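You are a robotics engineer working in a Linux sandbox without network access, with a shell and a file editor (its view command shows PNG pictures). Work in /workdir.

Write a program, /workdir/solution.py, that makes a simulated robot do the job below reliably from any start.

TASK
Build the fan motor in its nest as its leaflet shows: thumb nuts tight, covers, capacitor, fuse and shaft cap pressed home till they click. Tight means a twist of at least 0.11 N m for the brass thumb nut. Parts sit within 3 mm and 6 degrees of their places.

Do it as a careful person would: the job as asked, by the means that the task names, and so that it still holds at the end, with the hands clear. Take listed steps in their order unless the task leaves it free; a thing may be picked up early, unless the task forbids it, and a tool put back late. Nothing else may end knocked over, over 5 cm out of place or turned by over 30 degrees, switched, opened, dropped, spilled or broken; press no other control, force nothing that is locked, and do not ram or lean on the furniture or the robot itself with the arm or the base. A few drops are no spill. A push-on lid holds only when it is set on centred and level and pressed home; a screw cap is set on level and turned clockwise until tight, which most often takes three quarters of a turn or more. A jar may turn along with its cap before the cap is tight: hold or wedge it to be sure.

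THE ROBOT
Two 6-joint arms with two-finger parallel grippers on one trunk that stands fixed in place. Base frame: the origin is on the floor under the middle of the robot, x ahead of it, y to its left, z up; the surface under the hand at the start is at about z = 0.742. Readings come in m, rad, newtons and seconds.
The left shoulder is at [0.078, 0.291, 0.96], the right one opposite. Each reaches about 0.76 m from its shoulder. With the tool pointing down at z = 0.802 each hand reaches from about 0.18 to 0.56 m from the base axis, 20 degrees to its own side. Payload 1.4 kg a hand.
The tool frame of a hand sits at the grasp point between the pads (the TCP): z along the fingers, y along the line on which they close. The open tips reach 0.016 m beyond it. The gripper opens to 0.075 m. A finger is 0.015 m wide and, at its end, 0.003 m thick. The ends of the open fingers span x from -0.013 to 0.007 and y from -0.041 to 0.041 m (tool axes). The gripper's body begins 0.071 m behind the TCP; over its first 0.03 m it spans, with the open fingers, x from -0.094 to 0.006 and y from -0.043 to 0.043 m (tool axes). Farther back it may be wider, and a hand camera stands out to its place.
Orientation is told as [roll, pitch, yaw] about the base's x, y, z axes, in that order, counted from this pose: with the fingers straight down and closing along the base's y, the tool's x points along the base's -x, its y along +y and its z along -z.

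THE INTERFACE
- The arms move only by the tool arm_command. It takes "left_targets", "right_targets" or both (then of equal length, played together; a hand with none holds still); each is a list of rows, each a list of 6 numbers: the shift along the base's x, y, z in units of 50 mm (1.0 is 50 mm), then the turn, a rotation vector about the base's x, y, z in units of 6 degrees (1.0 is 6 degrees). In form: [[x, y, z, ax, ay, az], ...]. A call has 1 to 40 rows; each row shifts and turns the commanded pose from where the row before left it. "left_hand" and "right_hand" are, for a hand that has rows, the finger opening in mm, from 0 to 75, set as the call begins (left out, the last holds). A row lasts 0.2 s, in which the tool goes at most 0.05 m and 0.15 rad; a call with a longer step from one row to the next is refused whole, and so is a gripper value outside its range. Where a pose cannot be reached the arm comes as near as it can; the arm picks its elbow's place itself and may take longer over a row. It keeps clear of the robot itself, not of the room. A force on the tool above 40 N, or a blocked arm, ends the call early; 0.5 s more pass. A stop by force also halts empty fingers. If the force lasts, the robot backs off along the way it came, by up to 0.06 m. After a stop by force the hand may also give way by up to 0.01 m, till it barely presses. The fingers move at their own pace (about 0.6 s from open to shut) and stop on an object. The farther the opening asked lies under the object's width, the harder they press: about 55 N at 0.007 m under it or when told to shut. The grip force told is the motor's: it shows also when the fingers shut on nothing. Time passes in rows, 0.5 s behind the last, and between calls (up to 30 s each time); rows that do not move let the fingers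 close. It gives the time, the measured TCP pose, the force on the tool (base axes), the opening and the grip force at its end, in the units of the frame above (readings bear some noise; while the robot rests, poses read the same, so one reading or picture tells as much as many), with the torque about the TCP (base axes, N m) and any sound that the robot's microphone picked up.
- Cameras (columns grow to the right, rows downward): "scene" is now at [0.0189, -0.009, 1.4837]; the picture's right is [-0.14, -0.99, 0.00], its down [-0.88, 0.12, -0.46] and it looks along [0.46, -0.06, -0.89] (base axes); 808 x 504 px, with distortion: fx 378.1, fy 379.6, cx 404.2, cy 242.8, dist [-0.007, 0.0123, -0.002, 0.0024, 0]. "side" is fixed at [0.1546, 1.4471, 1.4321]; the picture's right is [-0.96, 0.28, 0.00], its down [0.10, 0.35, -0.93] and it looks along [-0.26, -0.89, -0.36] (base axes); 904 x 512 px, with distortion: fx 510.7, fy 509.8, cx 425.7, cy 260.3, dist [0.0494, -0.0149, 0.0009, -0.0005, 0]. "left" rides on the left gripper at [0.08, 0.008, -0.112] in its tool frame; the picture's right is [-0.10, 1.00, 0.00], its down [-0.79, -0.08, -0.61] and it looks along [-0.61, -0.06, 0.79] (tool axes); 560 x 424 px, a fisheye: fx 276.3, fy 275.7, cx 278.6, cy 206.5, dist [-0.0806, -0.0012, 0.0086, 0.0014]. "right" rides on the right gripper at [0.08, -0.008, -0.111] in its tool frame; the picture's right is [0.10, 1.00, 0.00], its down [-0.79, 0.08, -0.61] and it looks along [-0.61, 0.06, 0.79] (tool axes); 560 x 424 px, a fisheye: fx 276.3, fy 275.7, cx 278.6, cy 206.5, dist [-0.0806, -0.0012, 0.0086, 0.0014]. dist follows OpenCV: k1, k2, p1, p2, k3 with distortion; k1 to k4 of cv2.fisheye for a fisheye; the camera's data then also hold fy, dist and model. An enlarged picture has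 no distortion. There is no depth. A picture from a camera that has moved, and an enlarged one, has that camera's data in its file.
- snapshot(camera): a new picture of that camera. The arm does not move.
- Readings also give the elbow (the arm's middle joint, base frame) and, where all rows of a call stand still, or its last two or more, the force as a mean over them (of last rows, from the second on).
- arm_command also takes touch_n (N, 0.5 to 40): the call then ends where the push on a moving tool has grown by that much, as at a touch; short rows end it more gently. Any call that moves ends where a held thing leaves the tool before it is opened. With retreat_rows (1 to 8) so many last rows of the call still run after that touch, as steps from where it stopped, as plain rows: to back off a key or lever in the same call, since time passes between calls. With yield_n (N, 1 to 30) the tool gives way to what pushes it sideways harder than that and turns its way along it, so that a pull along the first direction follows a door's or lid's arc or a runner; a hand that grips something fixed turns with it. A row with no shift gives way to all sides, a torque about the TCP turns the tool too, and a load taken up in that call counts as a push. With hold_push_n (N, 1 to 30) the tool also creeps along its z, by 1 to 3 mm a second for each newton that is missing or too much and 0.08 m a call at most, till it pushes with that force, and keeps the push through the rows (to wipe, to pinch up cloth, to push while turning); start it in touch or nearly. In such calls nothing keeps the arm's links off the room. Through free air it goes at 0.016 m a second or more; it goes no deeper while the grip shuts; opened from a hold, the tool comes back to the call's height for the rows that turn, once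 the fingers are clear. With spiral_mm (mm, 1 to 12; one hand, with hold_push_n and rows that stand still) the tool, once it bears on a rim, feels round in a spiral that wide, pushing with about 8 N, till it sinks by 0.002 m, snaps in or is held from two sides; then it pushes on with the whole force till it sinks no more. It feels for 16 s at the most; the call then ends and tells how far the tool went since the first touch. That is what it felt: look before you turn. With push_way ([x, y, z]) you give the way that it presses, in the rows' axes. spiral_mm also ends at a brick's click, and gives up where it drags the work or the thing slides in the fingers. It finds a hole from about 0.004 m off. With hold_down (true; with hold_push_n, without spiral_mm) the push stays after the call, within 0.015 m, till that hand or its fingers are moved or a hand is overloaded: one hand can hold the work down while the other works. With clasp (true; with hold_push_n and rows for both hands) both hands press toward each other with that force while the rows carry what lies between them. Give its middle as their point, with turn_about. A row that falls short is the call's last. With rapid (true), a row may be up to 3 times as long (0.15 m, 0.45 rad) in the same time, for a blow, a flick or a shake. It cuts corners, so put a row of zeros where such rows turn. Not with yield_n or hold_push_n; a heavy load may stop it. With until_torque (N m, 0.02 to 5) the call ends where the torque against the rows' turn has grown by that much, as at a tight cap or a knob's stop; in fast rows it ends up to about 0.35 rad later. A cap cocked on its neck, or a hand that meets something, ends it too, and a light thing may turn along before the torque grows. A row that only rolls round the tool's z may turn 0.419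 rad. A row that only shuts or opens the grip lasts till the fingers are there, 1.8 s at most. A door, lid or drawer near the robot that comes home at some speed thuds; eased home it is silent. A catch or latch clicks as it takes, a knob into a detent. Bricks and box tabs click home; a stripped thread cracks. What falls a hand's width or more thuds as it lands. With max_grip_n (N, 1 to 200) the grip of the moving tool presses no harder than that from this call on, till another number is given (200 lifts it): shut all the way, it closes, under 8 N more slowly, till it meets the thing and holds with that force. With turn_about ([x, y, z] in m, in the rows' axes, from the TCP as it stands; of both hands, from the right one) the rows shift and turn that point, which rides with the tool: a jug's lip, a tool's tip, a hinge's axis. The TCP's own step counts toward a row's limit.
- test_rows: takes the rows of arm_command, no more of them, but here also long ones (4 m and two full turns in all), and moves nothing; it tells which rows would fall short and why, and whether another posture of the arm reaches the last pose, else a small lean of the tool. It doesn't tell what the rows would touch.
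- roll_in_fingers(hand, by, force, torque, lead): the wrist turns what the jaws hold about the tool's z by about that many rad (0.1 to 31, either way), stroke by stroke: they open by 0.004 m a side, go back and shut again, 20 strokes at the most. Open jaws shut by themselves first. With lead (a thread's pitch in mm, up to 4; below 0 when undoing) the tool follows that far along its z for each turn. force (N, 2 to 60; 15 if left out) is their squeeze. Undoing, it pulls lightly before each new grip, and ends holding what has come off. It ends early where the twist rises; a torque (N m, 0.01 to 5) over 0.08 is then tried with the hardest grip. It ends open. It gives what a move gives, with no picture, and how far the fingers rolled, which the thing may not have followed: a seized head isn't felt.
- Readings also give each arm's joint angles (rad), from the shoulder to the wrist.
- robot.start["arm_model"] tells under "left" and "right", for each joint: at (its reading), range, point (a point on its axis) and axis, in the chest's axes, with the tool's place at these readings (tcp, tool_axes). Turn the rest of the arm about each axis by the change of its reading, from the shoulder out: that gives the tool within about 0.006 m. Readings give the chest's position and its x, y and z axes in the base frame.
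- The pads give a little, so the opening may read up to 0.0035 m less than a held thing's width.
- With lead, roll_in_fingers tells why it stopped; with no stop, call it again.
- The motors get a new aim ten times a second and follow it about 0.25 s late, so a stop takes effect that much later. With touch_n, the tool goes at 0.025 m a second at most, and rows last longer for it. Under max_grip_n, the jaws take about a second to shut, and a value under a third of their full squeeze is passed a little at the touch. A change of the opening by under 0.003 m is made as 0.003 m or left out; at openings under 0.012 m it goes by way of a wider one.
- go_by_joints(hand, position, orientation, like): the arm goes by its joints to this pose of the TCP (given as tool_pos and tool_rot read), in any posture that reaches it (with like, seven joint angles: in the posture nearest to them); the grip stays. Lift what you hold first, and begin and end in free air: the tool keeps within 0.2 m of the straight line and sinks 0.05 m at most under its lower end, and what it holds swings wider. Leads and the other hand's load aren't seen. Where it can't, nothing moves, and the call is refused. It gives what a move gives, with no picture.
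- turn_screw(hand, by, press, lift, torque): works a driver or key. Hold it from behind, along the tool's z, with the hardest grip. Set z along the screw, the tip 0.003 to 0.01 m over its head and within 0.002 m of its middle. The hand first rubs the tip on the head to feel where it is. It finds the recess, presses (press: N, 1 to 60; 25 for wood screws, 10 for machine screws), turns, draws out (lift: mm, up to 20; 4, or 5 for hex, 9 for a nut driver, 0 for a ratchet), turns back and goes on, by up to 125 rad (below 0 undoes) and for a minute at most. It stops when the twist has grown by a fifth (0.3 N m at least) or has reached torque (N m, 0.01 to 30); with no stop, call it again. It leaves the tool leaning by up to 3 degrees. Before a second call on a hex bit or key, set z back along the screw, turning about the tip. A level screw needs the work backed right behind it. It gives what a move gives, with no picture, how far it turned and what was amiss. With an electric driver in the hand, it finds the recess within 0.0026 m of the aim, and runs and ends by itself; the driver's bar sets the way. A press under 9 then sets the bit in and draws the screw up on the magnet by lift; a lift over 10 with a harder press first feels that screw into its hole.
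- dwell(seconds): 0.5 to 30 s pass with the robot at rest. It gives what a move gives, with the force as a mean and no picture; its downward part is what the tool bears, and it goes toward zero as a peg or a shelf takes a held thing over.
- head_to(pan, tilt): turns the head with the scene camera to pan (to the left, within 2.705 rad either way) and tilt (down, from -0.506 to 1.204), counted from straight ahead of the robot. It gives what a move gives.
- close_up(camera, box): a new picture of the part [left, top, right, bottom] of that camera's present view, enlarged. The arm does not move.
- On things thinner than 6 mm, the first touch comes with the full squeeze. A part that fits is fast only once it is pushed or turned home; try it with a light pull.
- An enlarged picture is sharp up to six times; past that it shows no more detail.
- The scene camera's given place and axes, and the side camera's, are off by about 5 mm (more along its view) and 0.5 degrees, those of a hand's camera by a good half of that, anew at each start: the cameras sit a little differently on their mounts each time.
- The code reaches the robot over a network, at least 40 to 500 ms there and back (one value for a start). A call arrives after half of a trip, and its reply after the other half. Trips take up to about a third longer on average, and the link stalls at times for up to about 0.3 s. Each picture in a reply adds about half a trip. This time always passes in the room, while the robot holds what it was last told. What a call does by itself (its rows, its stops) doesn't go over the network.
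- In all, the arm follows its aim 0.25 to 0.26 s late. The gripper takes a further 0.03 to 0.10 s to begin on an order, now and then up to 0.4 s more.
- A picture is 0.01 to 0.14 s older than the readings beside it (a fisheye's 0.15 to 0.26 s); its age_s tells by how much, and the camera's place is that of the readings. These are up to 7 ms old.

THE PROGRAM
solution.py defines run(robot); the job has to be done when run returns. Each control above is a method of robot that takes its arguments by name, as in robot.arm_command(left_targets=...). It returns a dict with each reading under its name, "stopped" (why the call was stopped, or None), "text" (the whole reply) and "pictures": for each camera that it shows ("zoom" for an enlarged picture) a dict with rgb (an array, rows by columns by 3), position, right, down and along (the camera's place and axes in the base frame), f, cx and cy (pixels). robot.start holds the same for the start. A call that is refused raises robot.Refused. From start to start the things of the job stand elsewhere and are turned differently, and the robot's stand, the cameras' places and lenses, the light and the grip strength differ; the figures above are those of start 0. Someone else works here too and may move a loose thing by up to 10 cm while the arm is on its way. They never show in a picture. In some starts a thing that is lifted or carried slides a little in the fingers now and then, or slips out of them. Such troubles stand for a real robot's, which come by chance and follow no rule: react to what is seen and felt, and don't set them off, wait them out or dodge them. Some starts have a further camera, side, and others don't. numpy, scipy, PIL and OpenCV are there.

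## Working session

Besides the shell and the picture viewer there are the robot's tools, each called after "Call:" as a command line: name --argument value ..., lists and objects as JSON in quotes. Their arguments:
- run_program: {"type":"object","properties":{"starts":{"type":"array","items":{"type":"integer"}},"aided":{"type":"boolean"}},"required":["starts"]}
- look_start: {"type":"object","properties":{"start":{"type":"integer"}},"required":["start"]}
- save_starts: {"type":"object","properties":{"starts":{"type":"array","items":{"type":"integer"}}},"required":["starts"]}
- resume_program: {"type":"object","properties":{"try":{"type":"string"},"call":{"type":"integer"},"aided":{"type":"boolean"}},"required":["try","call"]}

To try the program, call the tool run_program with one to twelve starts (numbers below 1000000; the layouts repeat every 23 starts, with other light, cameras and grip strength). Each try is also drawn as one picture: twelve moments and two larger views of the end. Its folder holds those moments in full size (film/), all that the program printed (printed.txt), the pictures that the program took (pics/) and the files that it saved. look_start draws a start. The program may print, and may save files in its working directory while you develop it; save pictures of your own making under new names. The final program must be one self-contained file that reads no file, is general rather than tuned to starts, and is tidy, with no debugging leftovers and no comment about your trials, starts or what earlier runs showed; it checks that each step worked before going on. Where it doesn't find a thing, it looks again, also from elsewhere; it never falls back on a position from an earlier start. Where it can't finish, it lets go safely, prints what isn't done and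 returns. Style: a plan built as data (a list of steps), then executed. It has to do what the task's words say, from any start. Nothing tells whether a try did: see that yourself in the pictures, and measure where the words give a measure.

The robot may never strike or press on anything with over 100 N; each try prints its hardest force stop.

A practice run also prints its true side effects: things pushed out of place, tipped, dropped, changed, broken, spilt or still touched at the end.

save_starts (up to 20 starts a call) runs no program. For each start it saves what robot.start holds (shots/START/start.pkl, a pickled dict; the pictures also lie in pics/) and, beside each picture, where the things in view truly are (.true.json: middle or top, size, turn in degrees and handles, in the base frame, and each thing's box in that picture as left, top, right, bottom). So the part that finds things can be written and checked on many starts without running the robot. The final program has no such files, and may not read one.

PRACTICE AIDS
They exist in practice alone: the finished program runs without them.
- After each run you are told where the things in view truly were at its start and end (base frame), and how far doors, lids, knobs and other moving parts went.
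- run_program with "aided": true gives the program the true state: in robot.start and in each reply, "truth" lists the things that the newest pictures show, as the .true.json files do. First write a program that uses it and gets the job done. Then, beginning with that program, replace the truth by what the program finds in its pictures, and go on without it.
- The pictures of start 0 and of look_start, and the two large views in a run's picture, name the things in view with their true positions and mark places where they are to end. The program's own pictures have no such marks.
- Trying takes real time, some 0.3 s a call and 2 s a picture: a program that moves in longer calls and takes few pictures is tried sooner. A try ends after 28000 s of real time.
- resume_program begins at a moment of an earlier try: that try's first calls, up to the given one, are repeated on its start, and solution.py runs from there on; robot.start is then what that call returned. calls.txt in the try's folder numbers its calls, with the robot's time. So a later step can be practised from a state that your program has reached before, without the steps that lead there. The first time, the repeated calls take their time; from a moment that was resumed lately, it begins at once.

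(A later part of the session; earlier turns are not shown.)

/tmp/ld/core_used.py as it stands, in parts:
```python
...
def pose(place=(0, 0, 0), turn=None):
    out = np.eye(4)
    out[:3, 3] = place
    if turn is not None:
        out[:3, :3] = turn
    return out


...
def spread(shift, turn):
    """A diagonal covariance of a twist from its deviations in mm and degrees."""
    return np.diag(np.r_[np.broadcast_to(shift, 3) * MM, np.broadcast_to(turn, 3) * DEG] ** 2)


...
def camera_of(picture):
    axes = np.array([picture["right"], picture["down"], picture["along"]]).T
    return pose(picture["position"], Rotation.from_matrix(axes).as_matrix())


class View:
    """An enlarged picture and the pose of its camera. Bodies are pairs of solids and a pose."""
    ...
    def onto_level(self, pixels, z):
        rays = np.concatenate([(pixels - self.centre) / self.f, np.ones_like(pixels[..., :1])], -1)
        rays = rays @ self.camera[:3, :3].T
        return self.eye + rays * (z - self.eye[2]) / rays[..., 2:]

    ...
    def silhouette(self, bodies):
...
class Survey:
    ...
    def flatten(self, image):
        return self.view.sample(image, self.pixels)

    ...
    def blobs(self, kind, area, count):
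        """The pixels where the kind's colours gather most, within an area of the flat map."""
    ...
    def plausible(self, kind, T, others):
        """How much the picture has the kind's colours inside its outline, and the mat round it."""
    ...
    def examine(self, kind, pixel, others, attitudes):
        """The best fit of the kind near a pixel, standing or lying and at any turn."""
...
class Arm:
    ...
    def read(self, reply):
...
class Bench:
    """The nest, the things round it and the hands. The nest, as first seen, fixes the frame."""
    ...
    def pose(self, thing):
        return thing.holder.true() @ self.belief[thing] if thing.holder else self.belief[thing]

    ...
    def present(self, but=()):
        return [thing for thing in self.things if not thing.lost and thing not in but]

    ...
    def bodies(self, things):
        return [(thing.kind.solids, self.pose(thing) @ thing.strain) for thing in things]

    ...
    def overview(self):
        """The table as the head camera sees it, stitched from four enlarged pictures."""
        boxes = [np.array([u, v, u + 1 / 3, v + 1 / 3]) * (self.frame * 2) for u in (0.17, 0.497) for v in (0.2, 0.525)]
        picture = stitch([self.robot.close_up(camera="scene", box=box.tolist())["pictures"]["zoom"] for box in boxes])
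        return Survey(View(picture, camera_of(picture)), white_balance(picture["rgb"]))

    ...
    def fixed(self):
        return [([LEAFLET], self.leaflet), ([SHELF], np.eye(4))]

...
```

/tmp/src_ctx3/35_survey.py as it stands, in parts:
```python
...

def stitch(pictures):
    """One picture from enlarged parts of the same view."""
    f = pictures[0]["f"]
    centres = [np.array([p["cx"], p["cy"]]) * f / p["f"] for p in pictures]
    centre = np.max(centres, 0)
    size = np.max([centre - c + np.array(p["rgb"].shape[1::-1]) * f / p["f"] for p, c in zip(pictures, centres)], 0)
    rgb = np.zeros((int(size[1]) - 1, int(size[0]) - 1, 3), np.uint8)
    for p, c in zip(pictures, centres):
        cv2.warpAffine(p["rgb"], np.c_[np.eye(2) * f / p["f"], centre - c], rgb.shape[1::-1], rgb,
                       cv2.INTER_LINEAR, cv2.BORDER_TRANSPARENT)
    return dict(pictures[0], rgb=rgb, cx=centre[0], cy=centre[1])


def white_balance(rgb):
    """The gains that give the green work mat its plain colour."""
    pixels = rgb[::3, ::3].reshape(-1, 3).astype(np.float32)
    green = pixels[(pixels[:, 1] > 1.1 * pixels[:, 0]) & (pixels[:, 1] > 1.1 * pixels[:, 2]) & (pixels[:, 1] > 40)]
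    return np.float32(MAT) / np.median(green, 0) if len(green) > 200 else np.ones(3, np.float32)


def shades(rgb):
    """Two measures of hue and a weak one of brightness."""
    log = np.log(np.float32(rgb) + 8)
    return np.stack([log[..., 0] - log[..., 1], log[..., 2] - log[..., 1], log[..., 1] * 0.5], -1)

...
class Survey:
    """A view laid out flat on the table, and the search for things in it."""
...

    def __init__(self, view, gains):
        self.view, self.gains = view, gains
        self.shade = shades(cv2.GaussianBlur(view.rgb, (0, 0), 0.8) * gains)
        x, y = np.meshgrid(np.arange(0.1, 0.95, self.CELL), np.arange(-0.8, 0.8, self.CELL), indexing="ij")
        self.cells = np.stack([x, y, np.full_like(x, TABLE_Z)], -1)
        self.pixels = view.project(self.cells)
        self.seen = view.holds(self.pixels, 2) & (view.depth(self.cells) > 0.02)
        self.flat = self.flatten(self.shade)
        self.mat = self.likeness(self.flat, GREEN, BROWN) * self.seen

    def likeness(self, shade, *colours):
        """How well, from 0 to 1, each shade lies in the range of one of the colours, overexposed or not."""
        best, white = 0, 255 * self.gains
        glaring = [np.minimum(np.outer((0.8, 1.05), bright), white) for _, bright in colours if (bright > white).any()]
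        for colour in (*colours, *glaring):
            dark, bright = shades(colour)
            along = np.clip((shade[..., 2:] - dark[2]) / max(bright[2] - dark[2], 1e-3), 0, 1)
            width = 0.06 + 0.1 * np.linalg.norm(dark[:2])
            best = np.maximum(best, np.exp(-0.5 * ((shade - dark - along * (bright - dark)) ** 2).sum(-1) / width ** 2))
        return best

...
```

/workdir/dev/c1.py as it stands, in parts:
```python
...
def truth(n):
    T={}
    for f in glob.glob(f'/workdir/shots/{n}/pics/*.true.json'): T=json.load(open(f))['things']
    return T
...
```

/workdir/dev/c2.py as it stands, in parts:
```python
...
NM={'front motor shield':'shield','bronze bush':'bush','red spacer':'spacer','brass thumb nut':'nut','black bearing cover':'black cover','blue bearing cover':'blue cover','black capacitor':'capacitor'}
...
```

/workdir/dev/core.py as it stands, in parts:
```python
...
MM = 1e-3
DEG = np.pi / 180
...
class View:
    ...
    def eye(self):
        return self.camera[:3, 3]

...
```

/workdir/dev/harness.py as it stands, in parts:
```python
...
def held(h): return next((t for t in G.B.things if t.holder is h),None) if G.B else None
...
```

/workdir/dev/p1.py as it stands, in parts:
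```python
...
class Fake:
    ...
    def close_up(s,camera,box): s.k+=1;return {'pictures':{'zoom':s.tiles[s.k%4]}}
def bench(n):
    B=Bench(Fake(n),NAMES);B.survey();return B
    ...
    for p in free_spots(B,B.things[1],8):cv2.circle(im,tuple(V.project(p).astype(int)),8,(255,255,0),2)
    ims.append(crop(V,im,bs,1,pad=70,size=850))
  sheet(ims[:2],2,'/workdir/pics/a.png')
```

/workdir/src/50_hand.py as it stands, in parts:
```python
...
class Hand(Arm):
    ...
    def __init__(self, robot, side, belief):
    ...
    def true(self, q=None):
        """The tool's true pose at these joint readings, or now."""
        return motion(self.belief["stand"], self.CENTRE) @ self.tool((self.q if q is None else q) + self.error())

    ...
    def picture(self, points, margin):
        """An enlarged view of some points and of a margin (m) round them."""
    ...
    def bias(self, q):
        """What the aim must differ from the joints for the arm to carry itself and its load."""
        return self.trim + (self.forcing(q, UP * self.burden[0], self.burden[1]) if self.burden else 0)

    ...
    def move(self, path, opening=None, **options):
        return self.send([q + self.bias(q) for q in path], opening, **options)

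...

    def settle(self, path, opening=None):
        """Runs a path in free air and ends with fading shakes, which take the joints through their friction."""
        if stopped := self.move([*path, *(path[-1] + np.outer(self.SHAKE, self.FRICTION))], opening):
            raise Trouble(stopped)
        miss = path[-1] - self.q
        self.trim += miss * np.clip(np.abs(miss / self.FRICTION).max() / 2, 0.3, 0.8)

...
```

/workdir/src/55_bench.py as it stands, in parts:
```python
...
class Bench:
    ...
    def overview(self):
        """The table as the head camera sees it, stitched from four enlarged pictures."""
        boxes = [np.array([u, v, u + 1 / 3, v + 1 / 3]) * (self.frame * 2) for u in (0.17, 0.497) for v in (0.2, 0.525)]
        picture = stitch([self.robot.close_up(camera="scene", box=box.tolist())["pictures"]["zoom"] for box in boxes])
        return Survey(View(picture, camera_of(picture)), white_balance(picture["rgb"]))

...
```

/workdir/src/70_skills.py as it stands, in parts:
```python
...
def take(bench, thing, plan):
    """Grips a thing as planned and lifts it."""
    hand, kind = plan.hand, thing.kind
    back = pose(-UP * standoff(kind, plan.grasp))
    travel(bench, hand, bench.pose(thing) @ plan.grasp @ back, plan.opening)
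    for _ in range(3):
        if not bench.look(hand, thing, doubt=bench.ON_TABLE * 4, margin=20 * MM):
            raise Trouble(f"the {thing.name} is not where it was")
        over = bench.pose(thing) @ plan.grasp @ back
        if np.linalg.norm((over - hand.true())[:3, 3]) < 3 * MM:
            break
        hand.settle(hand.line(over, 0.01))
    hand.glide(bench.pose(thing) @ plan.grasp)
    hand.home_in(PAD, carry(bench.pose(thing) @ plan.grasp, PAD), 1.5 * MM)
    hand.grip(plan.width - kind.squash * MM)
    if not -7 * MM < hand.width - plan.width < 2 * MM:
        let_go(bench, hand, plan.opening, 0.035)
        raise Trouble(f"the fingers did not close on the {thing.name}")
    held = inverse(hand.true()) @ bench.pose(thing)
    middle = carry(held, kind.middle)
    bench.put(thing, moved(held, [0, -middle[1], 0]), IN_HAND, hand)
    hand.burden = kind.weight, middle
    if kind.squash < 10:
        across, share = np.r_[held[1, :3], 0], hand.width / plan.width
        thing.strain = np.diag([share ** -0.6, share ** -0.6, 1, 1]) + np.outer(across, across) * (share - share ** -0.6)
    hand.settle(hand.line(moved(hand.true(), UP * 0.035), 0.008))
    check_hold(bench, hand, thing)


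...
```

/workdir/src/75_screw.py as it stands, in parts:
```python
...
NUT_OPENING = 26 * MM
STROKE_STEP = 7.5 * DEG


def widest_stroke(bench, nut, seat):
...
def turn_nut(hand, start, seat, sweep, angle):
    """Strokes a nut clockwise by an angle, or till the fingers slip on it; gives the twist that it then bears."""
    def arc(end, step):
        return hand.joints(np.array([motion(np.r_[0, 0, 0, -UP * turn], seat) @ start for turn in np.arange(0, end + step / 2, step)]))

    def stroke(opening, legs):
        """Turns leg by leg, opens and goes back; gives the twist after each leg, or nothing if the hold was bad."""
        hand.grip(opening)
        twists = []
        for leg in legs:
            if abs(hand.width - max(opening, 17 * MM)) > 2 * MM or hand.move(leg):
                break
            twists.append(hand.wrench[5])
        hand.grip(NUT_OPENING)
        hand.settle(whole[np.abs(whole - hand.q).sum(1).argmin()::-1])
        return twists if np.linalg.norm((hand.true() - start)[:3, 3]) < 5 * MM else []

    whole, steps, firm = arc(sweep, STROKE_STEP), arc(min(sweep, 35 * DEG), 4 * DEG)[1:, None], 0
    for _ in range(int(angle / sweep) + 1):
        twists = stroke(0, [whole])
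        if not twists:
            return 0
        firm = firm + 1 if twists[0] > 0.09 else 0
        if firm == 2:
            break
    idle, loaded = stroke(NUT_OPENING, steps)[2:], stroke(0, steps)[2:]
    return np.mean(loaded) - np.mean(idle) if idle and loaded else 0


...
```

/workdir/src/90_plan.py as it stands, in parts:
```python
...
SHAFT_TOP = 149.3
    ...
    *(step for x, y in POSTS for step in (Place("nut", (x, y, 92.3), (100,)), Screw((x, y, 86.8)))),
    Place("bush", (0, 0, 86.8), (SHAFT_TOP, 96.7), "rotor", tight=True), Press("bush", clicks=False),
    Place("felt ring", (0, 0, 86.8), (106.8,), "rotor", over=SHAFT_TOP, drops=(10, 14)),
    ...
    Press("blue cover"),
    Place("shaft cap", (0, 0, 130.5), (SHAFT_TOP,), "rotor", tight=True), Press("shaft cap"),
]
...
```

```bash
cd /workdir
python - <<'E'
def rep(f,a,b,n=1):
    s=open(f).read();assert s.count(a)>=1,(f,a);open(f,'w').write(s.replace(a,b) if n==0 else s.replace(a,b,n))
rep('src/70_skills.py','''        across, share = np.r_[held[1, :3], 0], hand.width / plan.width
        thing.strain = np.diag([share ** -0.6, share ** -0.6, 1, 1]) + np.outer(across, across) * (share - share ** -0.6)
''','''        across = np.r_[held[1, :3], 0]
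        thing.strain = np.eye(4) + np.outer(across, across) * ((hand.width + MM) / plan.width - 1)
''')
rep('src/90_plan.py','(SHAFT_TOP, 96.7), "rotor", tight=True)','(SHAFT_TOP,), "rotor", tight=True)')
rep('src/50_hand.py','''    def settle(self, path, opening=None):
        """Runs a path in free air and ends with fading shakes, which take the joints through their friction."""
        if stopped := self.move([*path, *(path[-1] + np.outer(self.SHAKE, self.FRICTION))], opening):''','''    def settle(self, path, opening=None, shake=SHAKE):
        """Runs a path in free air and ends with fading shakes, which take the joints through their friction."""
        if stopped := self.move([*path, *(path[-1] + np.outer(shake, self.FRICTION))], opening):''')
s=open('src/75_screw.py').read()
a=s.index('    def stroke(opening, legs):');b=s.index('    whole, steps, firm')
s=s[:a]+'''    def stroke(opening, legs):
        """Turns leg by leg, opens and goes back; gives the twist after each leg, or nothing if the hold was bad."""
        twists = []
        for _ in range(3):
            if np.linalg.norm((hand.true() - start)[:3, 3]) > 4 * MM:
                hand.settle(whole[:1])
        for leg in legs:
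            if hand.move(leg, opening) or abs(hand.width - max(opening, 17 * MM)) > 2 * MM:
                break
            twists.append(hand.wrench[5])
        back = whole[np.abs(whole - hand.q).sum(1).argmin()::-1]
        hand.settle([*[hand.aim - hand.bias(hand.aim)] * len(legs[:3]), *back], NUT_OPENING, BRIEF_SHAKE)
        return twists

'''+s[b:]
s=s.replace('arc(min(sweep, 35 * DEG), 4 * DEG)[1:, None]','arc(min(sweep, 32 * DEG), 4 * DEG)[:, None]').replace('stroke(NUT_OPENING, steps)[2:], stroke(0, steps)[2:]','stroke(NUT_OPENING, steps[::2])[1:], stroke(0, steps)[3:]')
s=s.replace('STROKE_STEP = 7.5 * DEG\n','STROKE_STEP = 7.5 * DEG\nBRIEF_SHAKE = np.array([1.5, 1.5, -1.3, -1.3, 1, 1, -0.6, -0.6, 0])\n')
open('src/75_screw.py','w').write(s)

# exposure
s=open('src/35_survey.py').read()
a=s.index('def stitch');b=s.index('def white_balance')
s=s[:a]+'''def stitch(pictures):
    """One picture from enlarged parts of the same view, exposed like the darkest; and what is white in each part."""
    f = pictures[0]["f"]
    centres = [np.array([p["cx"], p["cy"]]) * f / p["f"] for p in pictures]
    centre = np.max(centres, 0)
    size = np.max([centre - c + np.array(p["rgb"].shape[1::-1]) * f / p["f"] for p, c in zip(pictures, centres)], 0)
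    layers = [cv2.warpAffine(p["rgb"], np.c_[np.eye(2) * f / p["f"], centre - c], (int(size[0]) - 1, int(size[1]) - 1))
              for p, c in zip(pictures, centres)]
    covered = [cv2.erode(np.uint8(layer.max(-1) > 0), np.ones((3, 3))) > 0 for layer in layers]
    links, ratios = [np.ones(len(layers))], [0.0]
    for i, j in itertools.combinations(range(len(layers)), 2):
        a, b = (layer[covered[i] & covered[j]].ravel() for layer in (layers[i], layers[j]))
        fair = (np.minimum(a, b) > 30) & (np.maximum(a, b) < 230)
        if fair.sum() > 1000:
            links.append(np.eye(len(layers))[i] - np.eye(len(layers))[j])
            ratios.append(np.log(a[fair].mean() / b[fair].mean()))
    exposures = np.linalg.lstsq(np.array(links), ratios, rcond=None)[0]
    shares, rgb = np.exp(exposures.min() - exposures), np.zeros_like(layers[0])
    for k in np.argsort(shares):
        rgb[covered[k]] = layers[k][covered[k]] * shares[k]
    return dict(pictures[0], rgb=rgb, cx=centre[0], cy=centre[1]), 255 * shares


'''+s[b:]
s=s.replace('''    def __init__(self, view, gains):
        self.view, self.gains = view, gains
''','''    def __init__(self, view, whites=(255,)):
        gains = white_balance(view.rgb)
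        self.view, self.whites = view, np.outer(np.unique(np.round(whites, -1)), gains)
''').replace('''        best, white = 0, 255 * self.gains
        glaring = [np.minimum(np.outer((0.8, 1.05), bright), white) for _, bright in colours if (bright > white).any()]
''','''        best, glaring = 0, [np.minimum(np.outer((0.8, 1.05), bright), white)
                            for _, bright in colours for white in self.whites if (bright > white).any()]
''')
open('src/35_survey.py','w').write(s)
rep('src/55_bench.py','''        picture = stitch([self.robot.close_up(camera="scene", box=box.tolist())["pictures"]["zoom"] for box in boxes])
        return Survey(View(picture, camera_of(picture)), white_balance(picture["rgb"]))''','''        picture, whites = stitch([self.robot.close_up(camera="scene", box=box.tolist())["pictures"]["zoom"] for box in boxes])
        return Survey(View(picture, camera_of(picture)), whites)''')
E
python dev/build.py; cat dev/c2.py | head -30; ls runs/030_start0/pics | tail -9; ls runs/004_start2/pics
```

```text
from c1 import *
NM={'front motor shield':'shield','bronze bush':'bush','red spacer':'spacer','brass thumb nut':'nut','black bearing cover':'black cover','blue bearing cover':'blue cover','black capacitor':'capacitor'}
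def feat(c): c=c+8.;return np.stack([np.log(c[...,0]/c[...,1]),np.log(c[...,2]/c[...,1]),np.log(c.mean(-1))],-1)
if __name__=='__main__':
  S={}
  for n in (0,2,3,4,5,6,7,8,9,10):
    p=pano(n);V=View(p,cam(p));rgb=p['rgb'].astype(float)
    g=(rgb[...,1]>1.12*rgb[...,0])&(rgb[...,1]>1.12*rgb[...,2]);mat=np.median(rgb[g],0);nr=cv2.GaussianBlur(rgb/mat*[77,94,76],(0,0),.8)
    S.setdefault('mat',[]).append(nr[g][::200])
    for t in truth(n):
        k=NM.get(t['name'],t['name']);K=KINDS[k]
        if t['tilt']>5: continue
        T=pose((*t['centre'][:2],.742),spin(2,np.radians(t['yaw'])));f=V.fit([(K.solids,T)],[],T[:3,3],spread((6,6,.1),(.01,.01,1)),.012);T=f.motion@T
        m=np.zeros(rgb.shape[:2],np.uint8)
        for s in K.solids:cv2.fillConvexPoly(m,cv2.convexHull(V.project(carry(T,s.corners)).astype(np.int32)),1)
        m=cv2.erode(m,np.ones((3,3)));S.setdefault(k,[]).append(nr[m>0]);S.setdefault(k+'s',[]).append(f.support)
  for k in S:
    if k[:-1] in S:continue
    c=np.vstack(S[k]);l=c.mean(1);o=np.argsort(l);out=[]
    for q in(.1,.25,.5,.75,.92):
        s=c[o[int((q-.04)*len(o)):int((q+.04)*len(o))]];out.append(tuple(int(x) for x in np.median(s,0)))
    print(k,out,feat(c).std(0)[:2].round(2),np.round(np.percentile(S.get(k+'s',[0]),[0,10,50]),2))
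908_zoom.png
911_zoom.json
911_zoom.png
912_zoom.json
912_zoom.png
998_zoom.json
998_zoom.png
999_zoom.json
999_zoom.png
000_left.json
000_left.png
000_right.json
000_right.png
000_scene.json
000_scene.png
000_side.json
000_side.png
003_scene.json
003_scene.png
004_zoom.json
004_zoom.png
005_zoom.json
005_zoom.png
006_zoom.json
006_zoom.png
007_zoom.json
007_zoom.png
```

```bash
cd /workdir/dev; grep -n "def pano\|def truth\|def draw\|def crop" -A7 c1.py | head -50; (python p1.py 0 1 2 3 4 5 6 > /tmp/o1 2>&1 & python p1.py 7 8 9 10 11 12 19 > /tmp/o2 2>&1; wait); cat /tmp/o1 /tmp/o2
```

```text
2:def panorama(pics):
3-    f=pics[0]['f'];lo=np.min([-np.array([p['cx'],p['cy']])*f/p['f'] for p in pics],0);hi=np.max([(np.array(p['rgb'].shape[1::-1])-[p['cx'],p['cy']])*f/p['f'] for p in pics],0)
4-    size=tuple((hi-lo).astype(int));out=np.zeros(size[::-1]+(3,),np.uint8)
5-    for p in pics:
6-        k=f/p['f'];M=np.array([[k,0,-lo[0]-k*p['cx']],[0,k,-lo[1]-k*p['cy']]])
7-        cv2.warpAffine(p['rgb'],M,size,out,cv2.INTER_LINEAR,cv2.BORDER_TRANSPARENT)
8-    return dict(pics[0],rgb=out,cx=-lo[0],cy=-lo[1])
9:def truth(n):
10-    T={}
11-    for f in glob.glob(f'/workdir/shots/{n}/pics/*.true.json'): T=json.load(open(f))['things']
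12-    return T
13:def pano(n): return panorama([loadpic(f) for f in sorted(glob.glob(f'/workdir/runs/004_start{n}/pics/*zoom.png'))])
14-if __name__=='__main__':
15-  rows=[]
16-  for n in (0,2,3,4,5,6,7,8,9,10):
17-    p=pano(n);V=View(p,cam(p));rgb=p['rgb'].astype(float)
18-    g=(rgb[...,1]>1.12*rgb[...,0])&(rgb[...,1]>1.12*rgb[...,2]);mat=np.median(rgb[g],0);print(n,p['rgb'].shape,mat,g.mean().round(2))
19-    nr=np.clip(rgb/mat*[66,104,76],0,255).astype(np.uint8);row=[]
20-    for t in sorted(truth(n),key=lambda t:t['name']):
0 [] 2292 11.8s
1 [] 1370 11.9s
2 ['shaft cap LOST'] 1580 11.5s
3 [] 2216 11.5s
4 [] 2456 11.5s
5 ['spacer LOST', 'nut LOST', 'bush LOST'] 1280 12.7s
6 ['stator LOST'] 1940 11.7s
7 [] 1382 11.4s
8 [] 2216 11.2s
9 [] 1838 10.6s
10 [] 1706 9.6s
11 [] 2478 11.4s
12 ['nut LOST'] 1380 11.1s
19 [] 1278 11.2s
```

```bash
cd /workdir/dev; sed -i 's/sheet(ims\[:2\],2,/sheet(ims[:4],2,/; s/size=850/size=640/' p1.py; python p1.py 2 5 6 12; python - <<'E'
from c2 import *
for n in (5,12):
  print(n,[(t['name'][-6:],t['centre'][:2]) for t in truth(n) if any(k in t['name'] for k in('nut','bush','spacer'))])
E
```

```text
2 ['shaft cap LOST'] 1580 11.5s
5 ['spacer LOST', 'nut LOST', 'bush LOST'] 1280 12.6s
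6 ['stator LOST'] 1940 12.0s
12 ['nut LOST'] 1380 11.1s
5 [('e bush', [0.244, -0.211]), ('spacer', [0.472, -0.291]), ('e bush', [0.185, -0.378]), ('spacer', [0.188, -0.228]), ('mb nut', [0.265, -0.44]), ('mb nut', [0.219, -0.157]), ('mb nut', [0.33, -0.431]), ('mb nut', [0.22, -0.421])]
12 [('e bush', [0.259, -0.015]), ('spacer', [0.52, -0.308]), ('e bush', [0.59, 0.044]), ('spacer', [0.48, -0.229]), ('mb nut', [0.551, 0.076]), ('mb nut', [0.787, -0.155]), ('mb nut', [0.632, -0.007]), ('mb nut', [0.528, -0.186])]
```

View /workdir/pics/a.png

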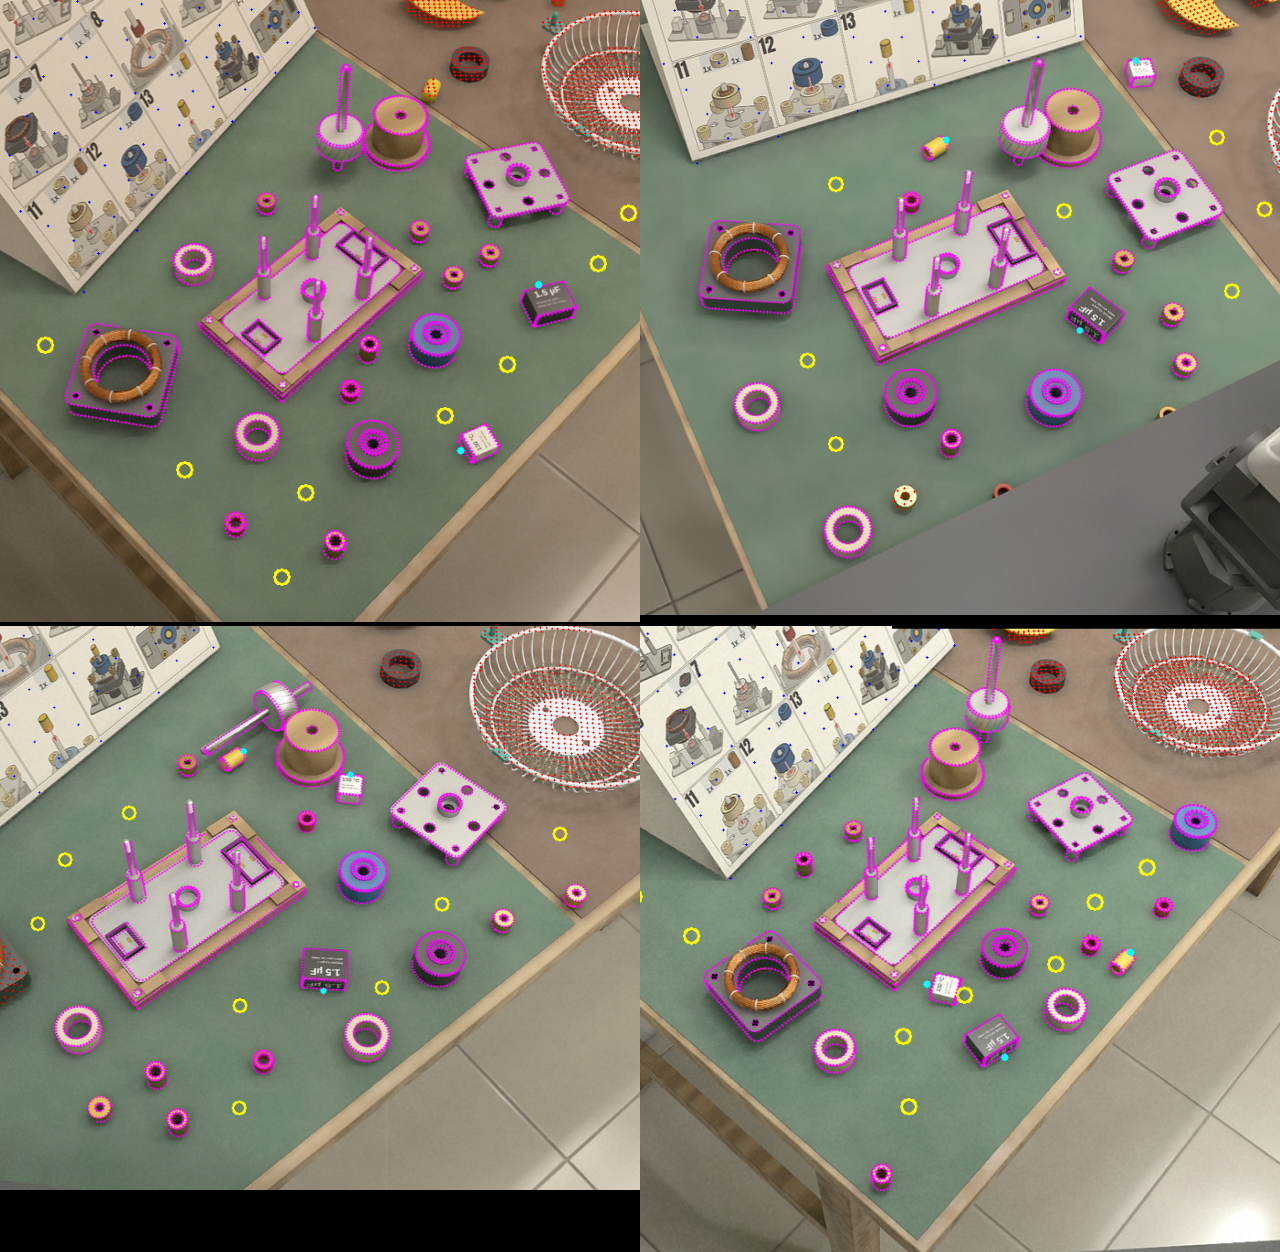

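```bash
cd /workdir/dev; cat > /tmp/f2.py <<'E'
import sys;sys.path.insert(0,'/workdir/dev')
from p1 import *
np.set_printoptions(precision=2,suppress=True)
for n,name in ((2,'shaft cap'),(5,'nut'),(6,'stator')):
    B=bench(n);S=B.overview();K=KINDS[name];known=B.bodies(B.present())+B.fixed()
    area=(np.linalg.norm(S.cells-B.pose(B.nest)[:3,3],axis=-1)<.48)&S.seen&(S.flatten(S.view.silhouette(known))==0)
    print(n,name,[t['centre'][:2] for t in truth(n) if NM.get(t['name'],t['name'])==name],S.whites.round(),S.view.size)
    for p in S.blobs(K,area,8):
        s=S.examine(K,p,known,[int(K.lies)]);f=S.view.fit([(K.solids,s.pose)],known,s.middle,spread(.1,.1))
        u,v=p.astype(int)
        print('  ',p.round(),S.view.onto_level(p,.75)[:2],'score %.2f sup %.2f plaus %.2f'%(s.score,f.support,S.plausible(K,s.pose,known)),(S.view.rgb[v,u]*white_balance(S.view.rgb)).round())
    cv2.imwrite(f'/tmp/s{n}.png',S.view.rgb[...,::-1])
E
python /tmp/f2.py
```

```text
2 shaft cap [] [[260. 272. 294.]
 [271. 283. 306.]
 [282. 294. 319.]] [1433  893]
   [867.  90.] [ 0.9  -0.23] score 0.01 sup 0.29 plaus 0.15 [246. 198.  60.]
   [823. 166.] [ 0.79 -0.17] score 0.18 sup 0.61 plaus 0.47 [247. 204.  53.]
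   [795.  63.] [ 0.94 -0.16] score 0.02 sup 0.44 plaus 0.12 [248. 202.  63.]
   [842.  63.] [ 0.94 -0.21] score 0.01 sup 0.29 plaus 0.07 [129.  87.   9.]
5 nut [[0.265, -0.44], [0.219, -0.157], [0.33, -0.431], [0.22, -0.421]] [[235. 235. 241.]
 [244. 244. 250.]] [1434  893]
   [1070.   55.] [ 0.54 -0.69] score 0.02 sup 0.21 plaus 0.51 [239. 203.  76.]
   [722. 203.] [ 0.52 -0.34] score 0.06 sup 0.38 plaus 0.41 [230. 194.  74.]
   [685. 623.] [ 0.22 -0.16] score 0.07 sup 0.90 plaus 0.09 [51. 30.  4.]
   [1008.  391.] [ 0.28 -0.45] score 0.00 sup 0.89 plaus 0.00 [218. 179.  79.]
6 stator [[0.352, 0.282]] [[240. 235. 243.]
 [250. 245. 253.]
 [260. 255. 263.]] [1434  893]
   [291. 463.] [0.38 0.29] score 0.09 sup 0.33 plaus 0.81 [25. 17.  9.]
```

```bash
cd /workdir; cat > solution.py <<'E'
import sys;sys.path.insert(0,'/workdir/dev')
from harness import *
def run(robot):
    B=Bench(robot,[])
    for h in B.hands:h.move([h.rest])
    boxes=[np.array([u,v,u+1/3,v+1/3])*(B.frame*2) for u in (0.17,0.497) for v in (0.2,0.525)]
    pickle.dump(dict(start=robot.start,tiles=[robot.close_up(camera='scene',box=b.tolist())['pictures']['zoom'] for b in boxes]),open('data.pkl','wb'))
E
```

```text
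(no output)
```

Call:
run_program --starts '[36,37,38,39,40,41]'

```text
start 36: the program ran to its end; ended at 6 s after 6 calls; force stops 0; side effects: none; picture: runs/031_start36/film.png
truly, at the start (base frame, m): stator middle [0.359, 0.226, 0.763], turned -45.0 degrees; rotor middle [0.576, 0.197, 0.809], turned 113.0 degrees; front motor shield middle [0.599, -0.045, 0.756], turned -57.0 degrees; bronze bush middle [0.438, -0.053, 0.752], turned -101.0 degrees; felt ring middle [0.285, 0.112, 0.75], turned -122.0 degrees; red spacer middle [0.401, -0.093, 0.748], turned -78.0 degrees; bronze bush middle [0.224, 0.102, 0.752], turned 164.0 degrees; felt ring middle [0.445, 0.304, 0.75], turned 105.0 degrees; red spacer middle [0.34, 0.088, 0.748], turned 123.0 degrees; brass thumb nut middle [0.618, 0.134, 0.749], turned 15.0 degrees; brass thumb nut middle [0.719, -0.075, 0.749], turned -6.0 degrees; brass thumb nut middle [0.477, 0.258, 0.749], turned 24.0 degrees; brass thumb nut middle [0.554, -0.224, 0.749], turned -68.0 degrees; black bearing cover middle [0.593, -0.177, 0.754], turned 104.0 degrees; blue bearing cover middle [0.399, 0.058, 0.754], turned 74.0 degrees; black capacitor middle [0.514, -0.117, 0.751], turned -130.0 degrees
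truly, at the end (base frame, m): stator middle [0.359, 0.226, 0.763], turned -45.0 degrees; rotor middle [0.576, 0.197, 0.809], turned 113.0 degrees; front motor shield middle [0.599, -0.045, 0.756], turned -57.0 degrees; bronze bush middle [0.438, -0.053, 0.752], turned -101.0 degrees; felt ring middle [0.285, 0.112, 0.75], turned -122.0 degrees; red spacer middle [0.401, -0.093, 0.748], turned -78.0 degrees; bronze bush middle [0.224, 0.102, 0.752], turned 164.0 degrees; felt ring middle [0.445, 0.304, 0.75], turned 105.0 degrees; red spacer middle [0.34, 0.088, 0.748], turned 123.0 degrees; brass thumb nut middle [0.618, 0.134, 0.749], turned 15.0 degrees; brass thumb nut middle [0.719, -0.075, 0.749], turned -6.0 degrees; brass thumb nut middle [0.477, 0.258, 0.749], turned 24.0 degrees; brass thumb nut middle [0.554, -0.224, 0.749], turned -68.0 degrees; black bearing cover middle [0.593, -0.177, 0.754], turned 104.0 degrees; blue bearing cover middle [0.399, 0.058, 0.754], turned 74.0 degrees; black capacitor middle [0.514, -0.117, 0.751], turned -130.0 degrees

start 37: the program ran to its end; ended at 7 s after 6 calls; force stops 0; side effects: none; picture: runs/031_start37/film.png
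truly, at the start (base frame, m): stator middle [0.506, 0.231, 0.763], turned 48.0 degrees; rotor middle [0.749, -0.013, 0.764], turned 177.0 degrees; front motor shield middle [0.527, -0.118, 0.756], turned 47.0 degrees; bronze bush middle [0.415, 0.152, 0.752], turned 128.0 degrees; felt ring middle [0.419, 0.014, 0.75], turned 15.0 degrees; red spacer middle [0.402, 0.283, 0.748], turned 71.0 degrees; bronze bush middle [0.499, 0.072, 0.752], turned 90.0 degrees; felt ring middle [0.476, -0.004, 0.75], turned -175.0 degrees; red spacer middle [0.424, -0.187, 0.748], turned 65.0 degrees; brass thumb nut middle [0.615, -0.208, 0.749], turned 35.0 degrees; brass thumb nut middle [0.628, 0.187, 0.749], turned -111.0 degrees; brass thumb nut middle [0.37, 0.101, 0.749], turned 92.0 degrees; brass thumb nut middle [0.525, -0.009, 0.749], turned -96.0 degrees; black bearing cover middle [0.477, 0.124, 0.754], turned 0.0 degrees; blue bearing cover middle [0.69, 0.14, 0.754], turned 4.0 degrees; black capacitor middle [0.397, -0.11, 0.751], turned 105.0 degrees
truly, at the end (base frame, m): stator middle [0.506, 0.231, 0.763], turned 48.0 degrees; rotor middle [0.749, -0.013, 0.764], turned 177.0 degrees; front motor shield middle [0.527, -0.118, 0.756], turned 47.0 degrees; bronze bush middle [0.415, 0.152, 0.752], turned 128.0 degrees; felt ring middle [0.419, 0.014, 0.75], turned 15.0 degrees; red spacer middle [0.402, 0.283, 0.748], turned 71.0 degrees; bronze bush middle [0.499, 0.072, 0.752], turned 90.0 degrees; felt ring middle [0.476, -0.004, 0.75], turned -175.0 degrees; red spacer middle [0.424, -0.187, 0.748], turned 65.0 degrees; brass thumb nut middle [0.615, -0.208, 0.749], turned 35.0 degrees; brass thumb nut middle [0.628, 0.187, 0.749], turned -111.0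 degrees; brass thumb nut middle [0.37, 0.101, 0.749], turned 92.0 degrees; brass thumb nut middle [0.525, -0.009, 0.749], turned -96.0 degrees; black bearing cover middle [0.477, 0.124, 0.754], turned 0.0 degrees; blue bearing cover middle [0.69, 0.14, 0.754], turned 4.0 degrees; black capacitor middle [0.397, -0.11, 0.751], turned 105.0 degrees

start 38: the program ran to its end; ended at 6 s after 6 calls; force stops 0; side effects: none; picture: runs/031_start38/film.png
truly, at the start (base frame, m): stator middle [0.482, 0.192, 0.763], turned -45.0 degrees; rotor middle [0.297, -0.248, 0.809], turned -176.0 degrees; front motor shield middle [0.415, -0.2, 0.756], turned -91.0 degrees; bronze bush middle [0.582, 0.044, 0.752], turned 1.0 degrees; felt ring middle [0.301, 0.161, 0.75], turned -62.0 degrees; red spacer middle [0.299, -0.1, 0.748], turned -43.0 degrees; bronze bush middle [0.45, 0.108, 0.752], turned 124.0 degrees; felt ring middle [0.575, -0.031, 0.75], turned 145.0 degrees; red spacer middle [0.364, 0.114, 0.748], turned -115.0 degrees; brass thumb nut middle [0.556, -0.306, 0.749], turned 25.0 degrees; brass thumb nut middle [0.294, -0.216, 0.749], turned 160.0 degrees; brass thumb nut middle [0.354, -0.306, 0.749], turned 114.0 degrees; brass thumb nut middle [0.387, 0.024, 0.749], turned 6.0 degrees; black bearing cover middle [0.319, 0.047, 0.754], turned -82.0 degrees; blue bearing cover middle [0.366, -0.088, 0.754], turned 0.0 degrees; black capacitor middle [0.573, -0.155, 0.751], turned -65.0 degrees
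truly, at the end (base frame, m): stator middle [0.482, 0.192, 0.763], turned -45.0 degrees; rotor middle [0.297, -0.248, 0.809], turned -176.0 degrees; front motor shield middle [0.415, -0.2, 0.756], turned -91.0 degrees; bronze bush middle [0.582, 0.044, 0.752], turned 1.0 degrees; felt ring middle [0.301, 0.161, 0.75], turned -62.0 degrees; red spacer middle [0.299, -0.1, 0.748], turned -43.0 degrees; bronze bush middle [0.45, 0.108, 0.752], turned 124.0 degrees; felt ring middle [0.575, -0.031, 0.75], turned 145.0 degrees; red spacer middle [0.364, 0.114, 0.748], turned -115.0 degrees; brass thumb nut middle [0.556, -0.306, 0.749], turned 25.0 degrees; brass thumb nut middle [0.294, -0.216, 0.749], turned 160.0 degrees; brass thumb nut middle [0.354, -0.306, 0.749], turned 114.0 degrees; brass thumb nut middle [0.387, 0.024, 0.749], turned 6.0 degrees; black bearing cover middle [0.319, 0.047, 0.754], turned -82.0 degrees; blue bearing cover middle [0.366, -0.088, 0.754], turned 0.0 degrees; black capacitor middle [0.573, -0.155, 0.751], turned -65.0 degrees

start 39: the program ran to its end; ended at 7 s after 6 calls; force stops 0; side effects: none; picture: runs/031_start39/film.png
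truly, at the start (base frame, m): stator middle [0.327, 0.041, 0.763], turned -38.0 degrees; rotor middle [0.436, -0.218, 0.809], turned -66.0 degrees; front motor shield middle [0.554, -0.226, 0.756], turned 129.0 degrees; bronze bush middle [0.444, 0.098, 0.752], turned -81.0 degrees; felt ring middle [0.417, 0.173, 0.75], turned 34.0 degrees; red spacer middle [0.351, -0.106, 0.748], turned 106.0 degrees; bronze bush middle [0.316, -0.057, 0.752], turned -88.0 degrees; felt ring middle [0.246, -0.009, 0.75], turned 51.0 degrees; red spacer middle [0.308, -0.134, 0.748], turned 170.0 degrees; brass thumb nut middle [0.564, 0.043, 0.749], turned -158.0 degrees; brass thumb nut middle [0.445, -0.107, 0.749], turned -122.0 degrees; brass thumb nut middle [0.599, -0.172, 0.749], turned 139.0 degrees; brass thumb nut middle [0.499, -0.15, 0.749], turned -137.0 degrees; black bearing cover middle [0.657, -0.046, 0.754], turned 74.0 degrees; blue bearing cover middle [0.378, -0.036, 0.754], turned 178.0 degrees; black capacitor middle [0.392, -0.149, 0.751], turned 46.0 degrees
truly, at the end (base frame, m): stator middle [0.327, 0.041, 0.763], turned -38.0 degrees; rotor middle [0.436, -0.218, 0.809], turned -66.0 degrees; front motor shield middle [0.554, -0.226, 0.756], turned 129.0 degrees; bronze bush middle [0.444, 0.098, 0.752], turned -81.0 degrees; felt ring middle [0.417, 0.173, 0.75], turned 34.0 degrees; red spacer middle [0.351, -0.106, 0.748], turned 106.0 degrees; bronze bush middle [0.316, -0.057, 0.752], turned -88.0 degrees; felt ring middle [0.246, -0.009, 0.75], turned 51.0 degrees; red spacer middle [0.308, -0.134, 0.748], turned 170.0 degrees; brass thumb nut middle [0.564, 0.043, 0.749], turned -158.0 degrees; brass thumb nut middle [0.445, -0.107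, 0.749], turned -122.0 degrees; brass thumb nut middle [0.599, -0.172, 0.749], turned 139.0 degrees; brass thumb nut middle [0.499, -0.15, 0.749], turned -137.0 degrees; black bearing cover middle [0.657, -0.046, 0.754], turned 74.0 degrees; blue bearing cover middle [0.378, -0.036, 0.754], turned 178.0 degrees; black capacitor middle [0.392, -0.149, 0.751], turned 46.0 degrees

start 40: the program ran to its end; ended at 8 s after 6 calls; force stops 0; side effects: none; picture: runs/031_start40/film.png
truly, at the start (base frame, m): stator middle [0.357, 0.084, 0.763], turned 136.0 degrees; rotor middle [0.518, -0.318, 0.809], turned -140.0 degrees; front motor shield middle [0.607, -0.152, 0.756], turned 47.0 degrees; bronze bush middle [0.39, 0.146, 0.752], turned 161.0 degrees; felt ring middle [0.529, 0.076, 0.75], turned -108.0 degrees; red spacer middle [0.655, -0.259, 0.748], turned 176.0 degrees; bronze bush middle [0.299, -0.077, 0.752], turned 132.0 degrees; felt ring middle [0.258, -0.025, 0.75], turned -36.0 degrees; red spacer middle [0.51, -0.252, 0.748], turned -141.0 degrees; brass thumb nut middle [0.471, -0.217, 0.749], turned 54.0 degrees; brass thumb nut middle [0.601, -0.327, 0.749], turned 82.0 degrees; brass thumb nut middle [0.565, -0.212, 0.749], turned 105.0 degrees; brass thumb nut middle [0.753, -0.153, 0.749], turned 66.0 degrees; black bearing cover middle [0.435, -0.166, 0.754], turned 169.0 degrees; blue bearing cover middle [0.342, -0.037, 0.754], turned -132.0 degrees; black capacitor middle [0.401, -0.085, 0.751], turned -148.0 degrees
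truly, at the end (base frame, m): stator middle [0.357, 0.084, 0.763], turned 136.0 degrees; rotor middle [0.518, -0.318, 0.809], turned -140.0 degrees; front motor shield middle [0.607, -0.152, 0.756], turned 47.0 degrees; bronze bush middle [0.39, 0.146, 0.752], turned 161.0 degrees; felt ring middle [0.529, 0.076, 0.75], turned -108.0 degrees; red spacer middle [0.655, -0.259, 0.748], turned 176.0 degrees; bronze bush middle [0.299, -0.077, 0.752], turned 132.0 degrees; felt ring middle [0.258, -0.025, 0.75], turned -36.0 degrees; red spacer middle [0.51, -0.252, 0.748], turned -141.0 degrees; brass thumb nut middle [0.471, -0.217, 0.749], turned 54.0 degrees; brass thumb nut middle [0.601, -0.327, 0.749], turned 82.0 degrees; brass thumb nut middle [0.565, -0.212, 0.749], turned 105.0 degrees; brass thumb nut middle [0.753, -0.153, 0.749], turned 66.0 degrees; black bearing cover middle [0.435, -0.166, 0.754], turned 169.0 degrees; blue bearing cover middle [0.342, -0.037, 0.754], turned -132.0 degrees; black capacitor middle [0.401, -0.085, 0.751], turned -148.0 degrees

start 41: the program ran to its end; ended at 7 s after 6 calls; force stops 0; side effects: none; picture: runs/031_start41/film.png
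truly, at the start (base frame, m): stator middle [0.414, 0.256, 0.763], turned 65.0 degrees; rotor middle [0.356, -0.184, 0.809], turned -9.0 degrees; front motor shield middle [0.389, -0.079, 0.756], turned -101.0 degrees; bronze bush middle [0.298, 0.255, 0.752], turned 101.0 degrees; felt ring middle [0.414, 0.029, 0.75], turned -94.0 degrees; red spacer middle [0.301, 0.099, 0.748], turned 35.0 degrees; bronze bush middle [0.508, 0.226, 0.752], turned 99.0 degrees; felt ring middle [0.582, 0.208, 0.75], turned -102.0 degrees; red spacer middle [0.345, 0.0, 0.748], turned 67.0 degrees; brass thumb nut middle [0.607, 0.091, 0.749], turned 85.0 degrees; brass thumb nut middle [0.305, 0.005, 0.749], turned 155.0 degrees; brass thumb nut middle [0.388, 0.161, 0.749], turned -72.0 degrees; brass thumb nut middle [0.332, 0.195, 0.749], turned 126.0 degrees; black bearing cover middle [0.399, 0.103, 0.754], turned -41.0 degrees; blue bearing cover middle [0.579, -0.042, 0.754], turned -178.0 degrees; black capacitor middle [0.283, -0.057, 0.751], turned -180.0 degrees
truly, at the end (base frame, m): stator middle [0.414, 0.256, 0.763], turned 65.0 degrees; rotor middle [0.356, -0.184, 0.809], turned -9.0 degrees; front motor shield middle [0.389, -0.079, 0.756], turned -101.0 degrees; bronze bush middle [0.298, 0.255, 0.752], turned 101.0 degrees; felt ring middle [0.414, 0.029, 0.75], turned -94.0 degrees; red spacer middle [0.301, 0.099, 0.748], turned 35.0 degrees; bronze bush middle [0.508, 0.226, 0.752], turned 99.0 degrees; felt ring middle [0.582, 0.208, 0.75], turned -102.0 degrees; red spacer middle [0.345, 0.0, 0.748], turned 67.0 degrees; brass thumb nut middle [0.607, 0.091, 0.749], turned 85.0 degrees; brass thumb nut middle [0.305, 0.005, 0.749], turned 155.0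 degrees; brass thumb nut middle [0.388, 0.161, 0.749], turned -72.0 degrees; brass thumb nut middle [0.332, 0.195, 0.749], turned 126.0 degrees; black bearing cover middle [0.399, 0.103, 0.754], turned -41.0 degrees; blue bearing cover middle [0.579, -0.042, 0.754], turned -178.0 degrees; black capacitor middle [0.283, -0.057, 0.751], turned -180.0 degrees
```

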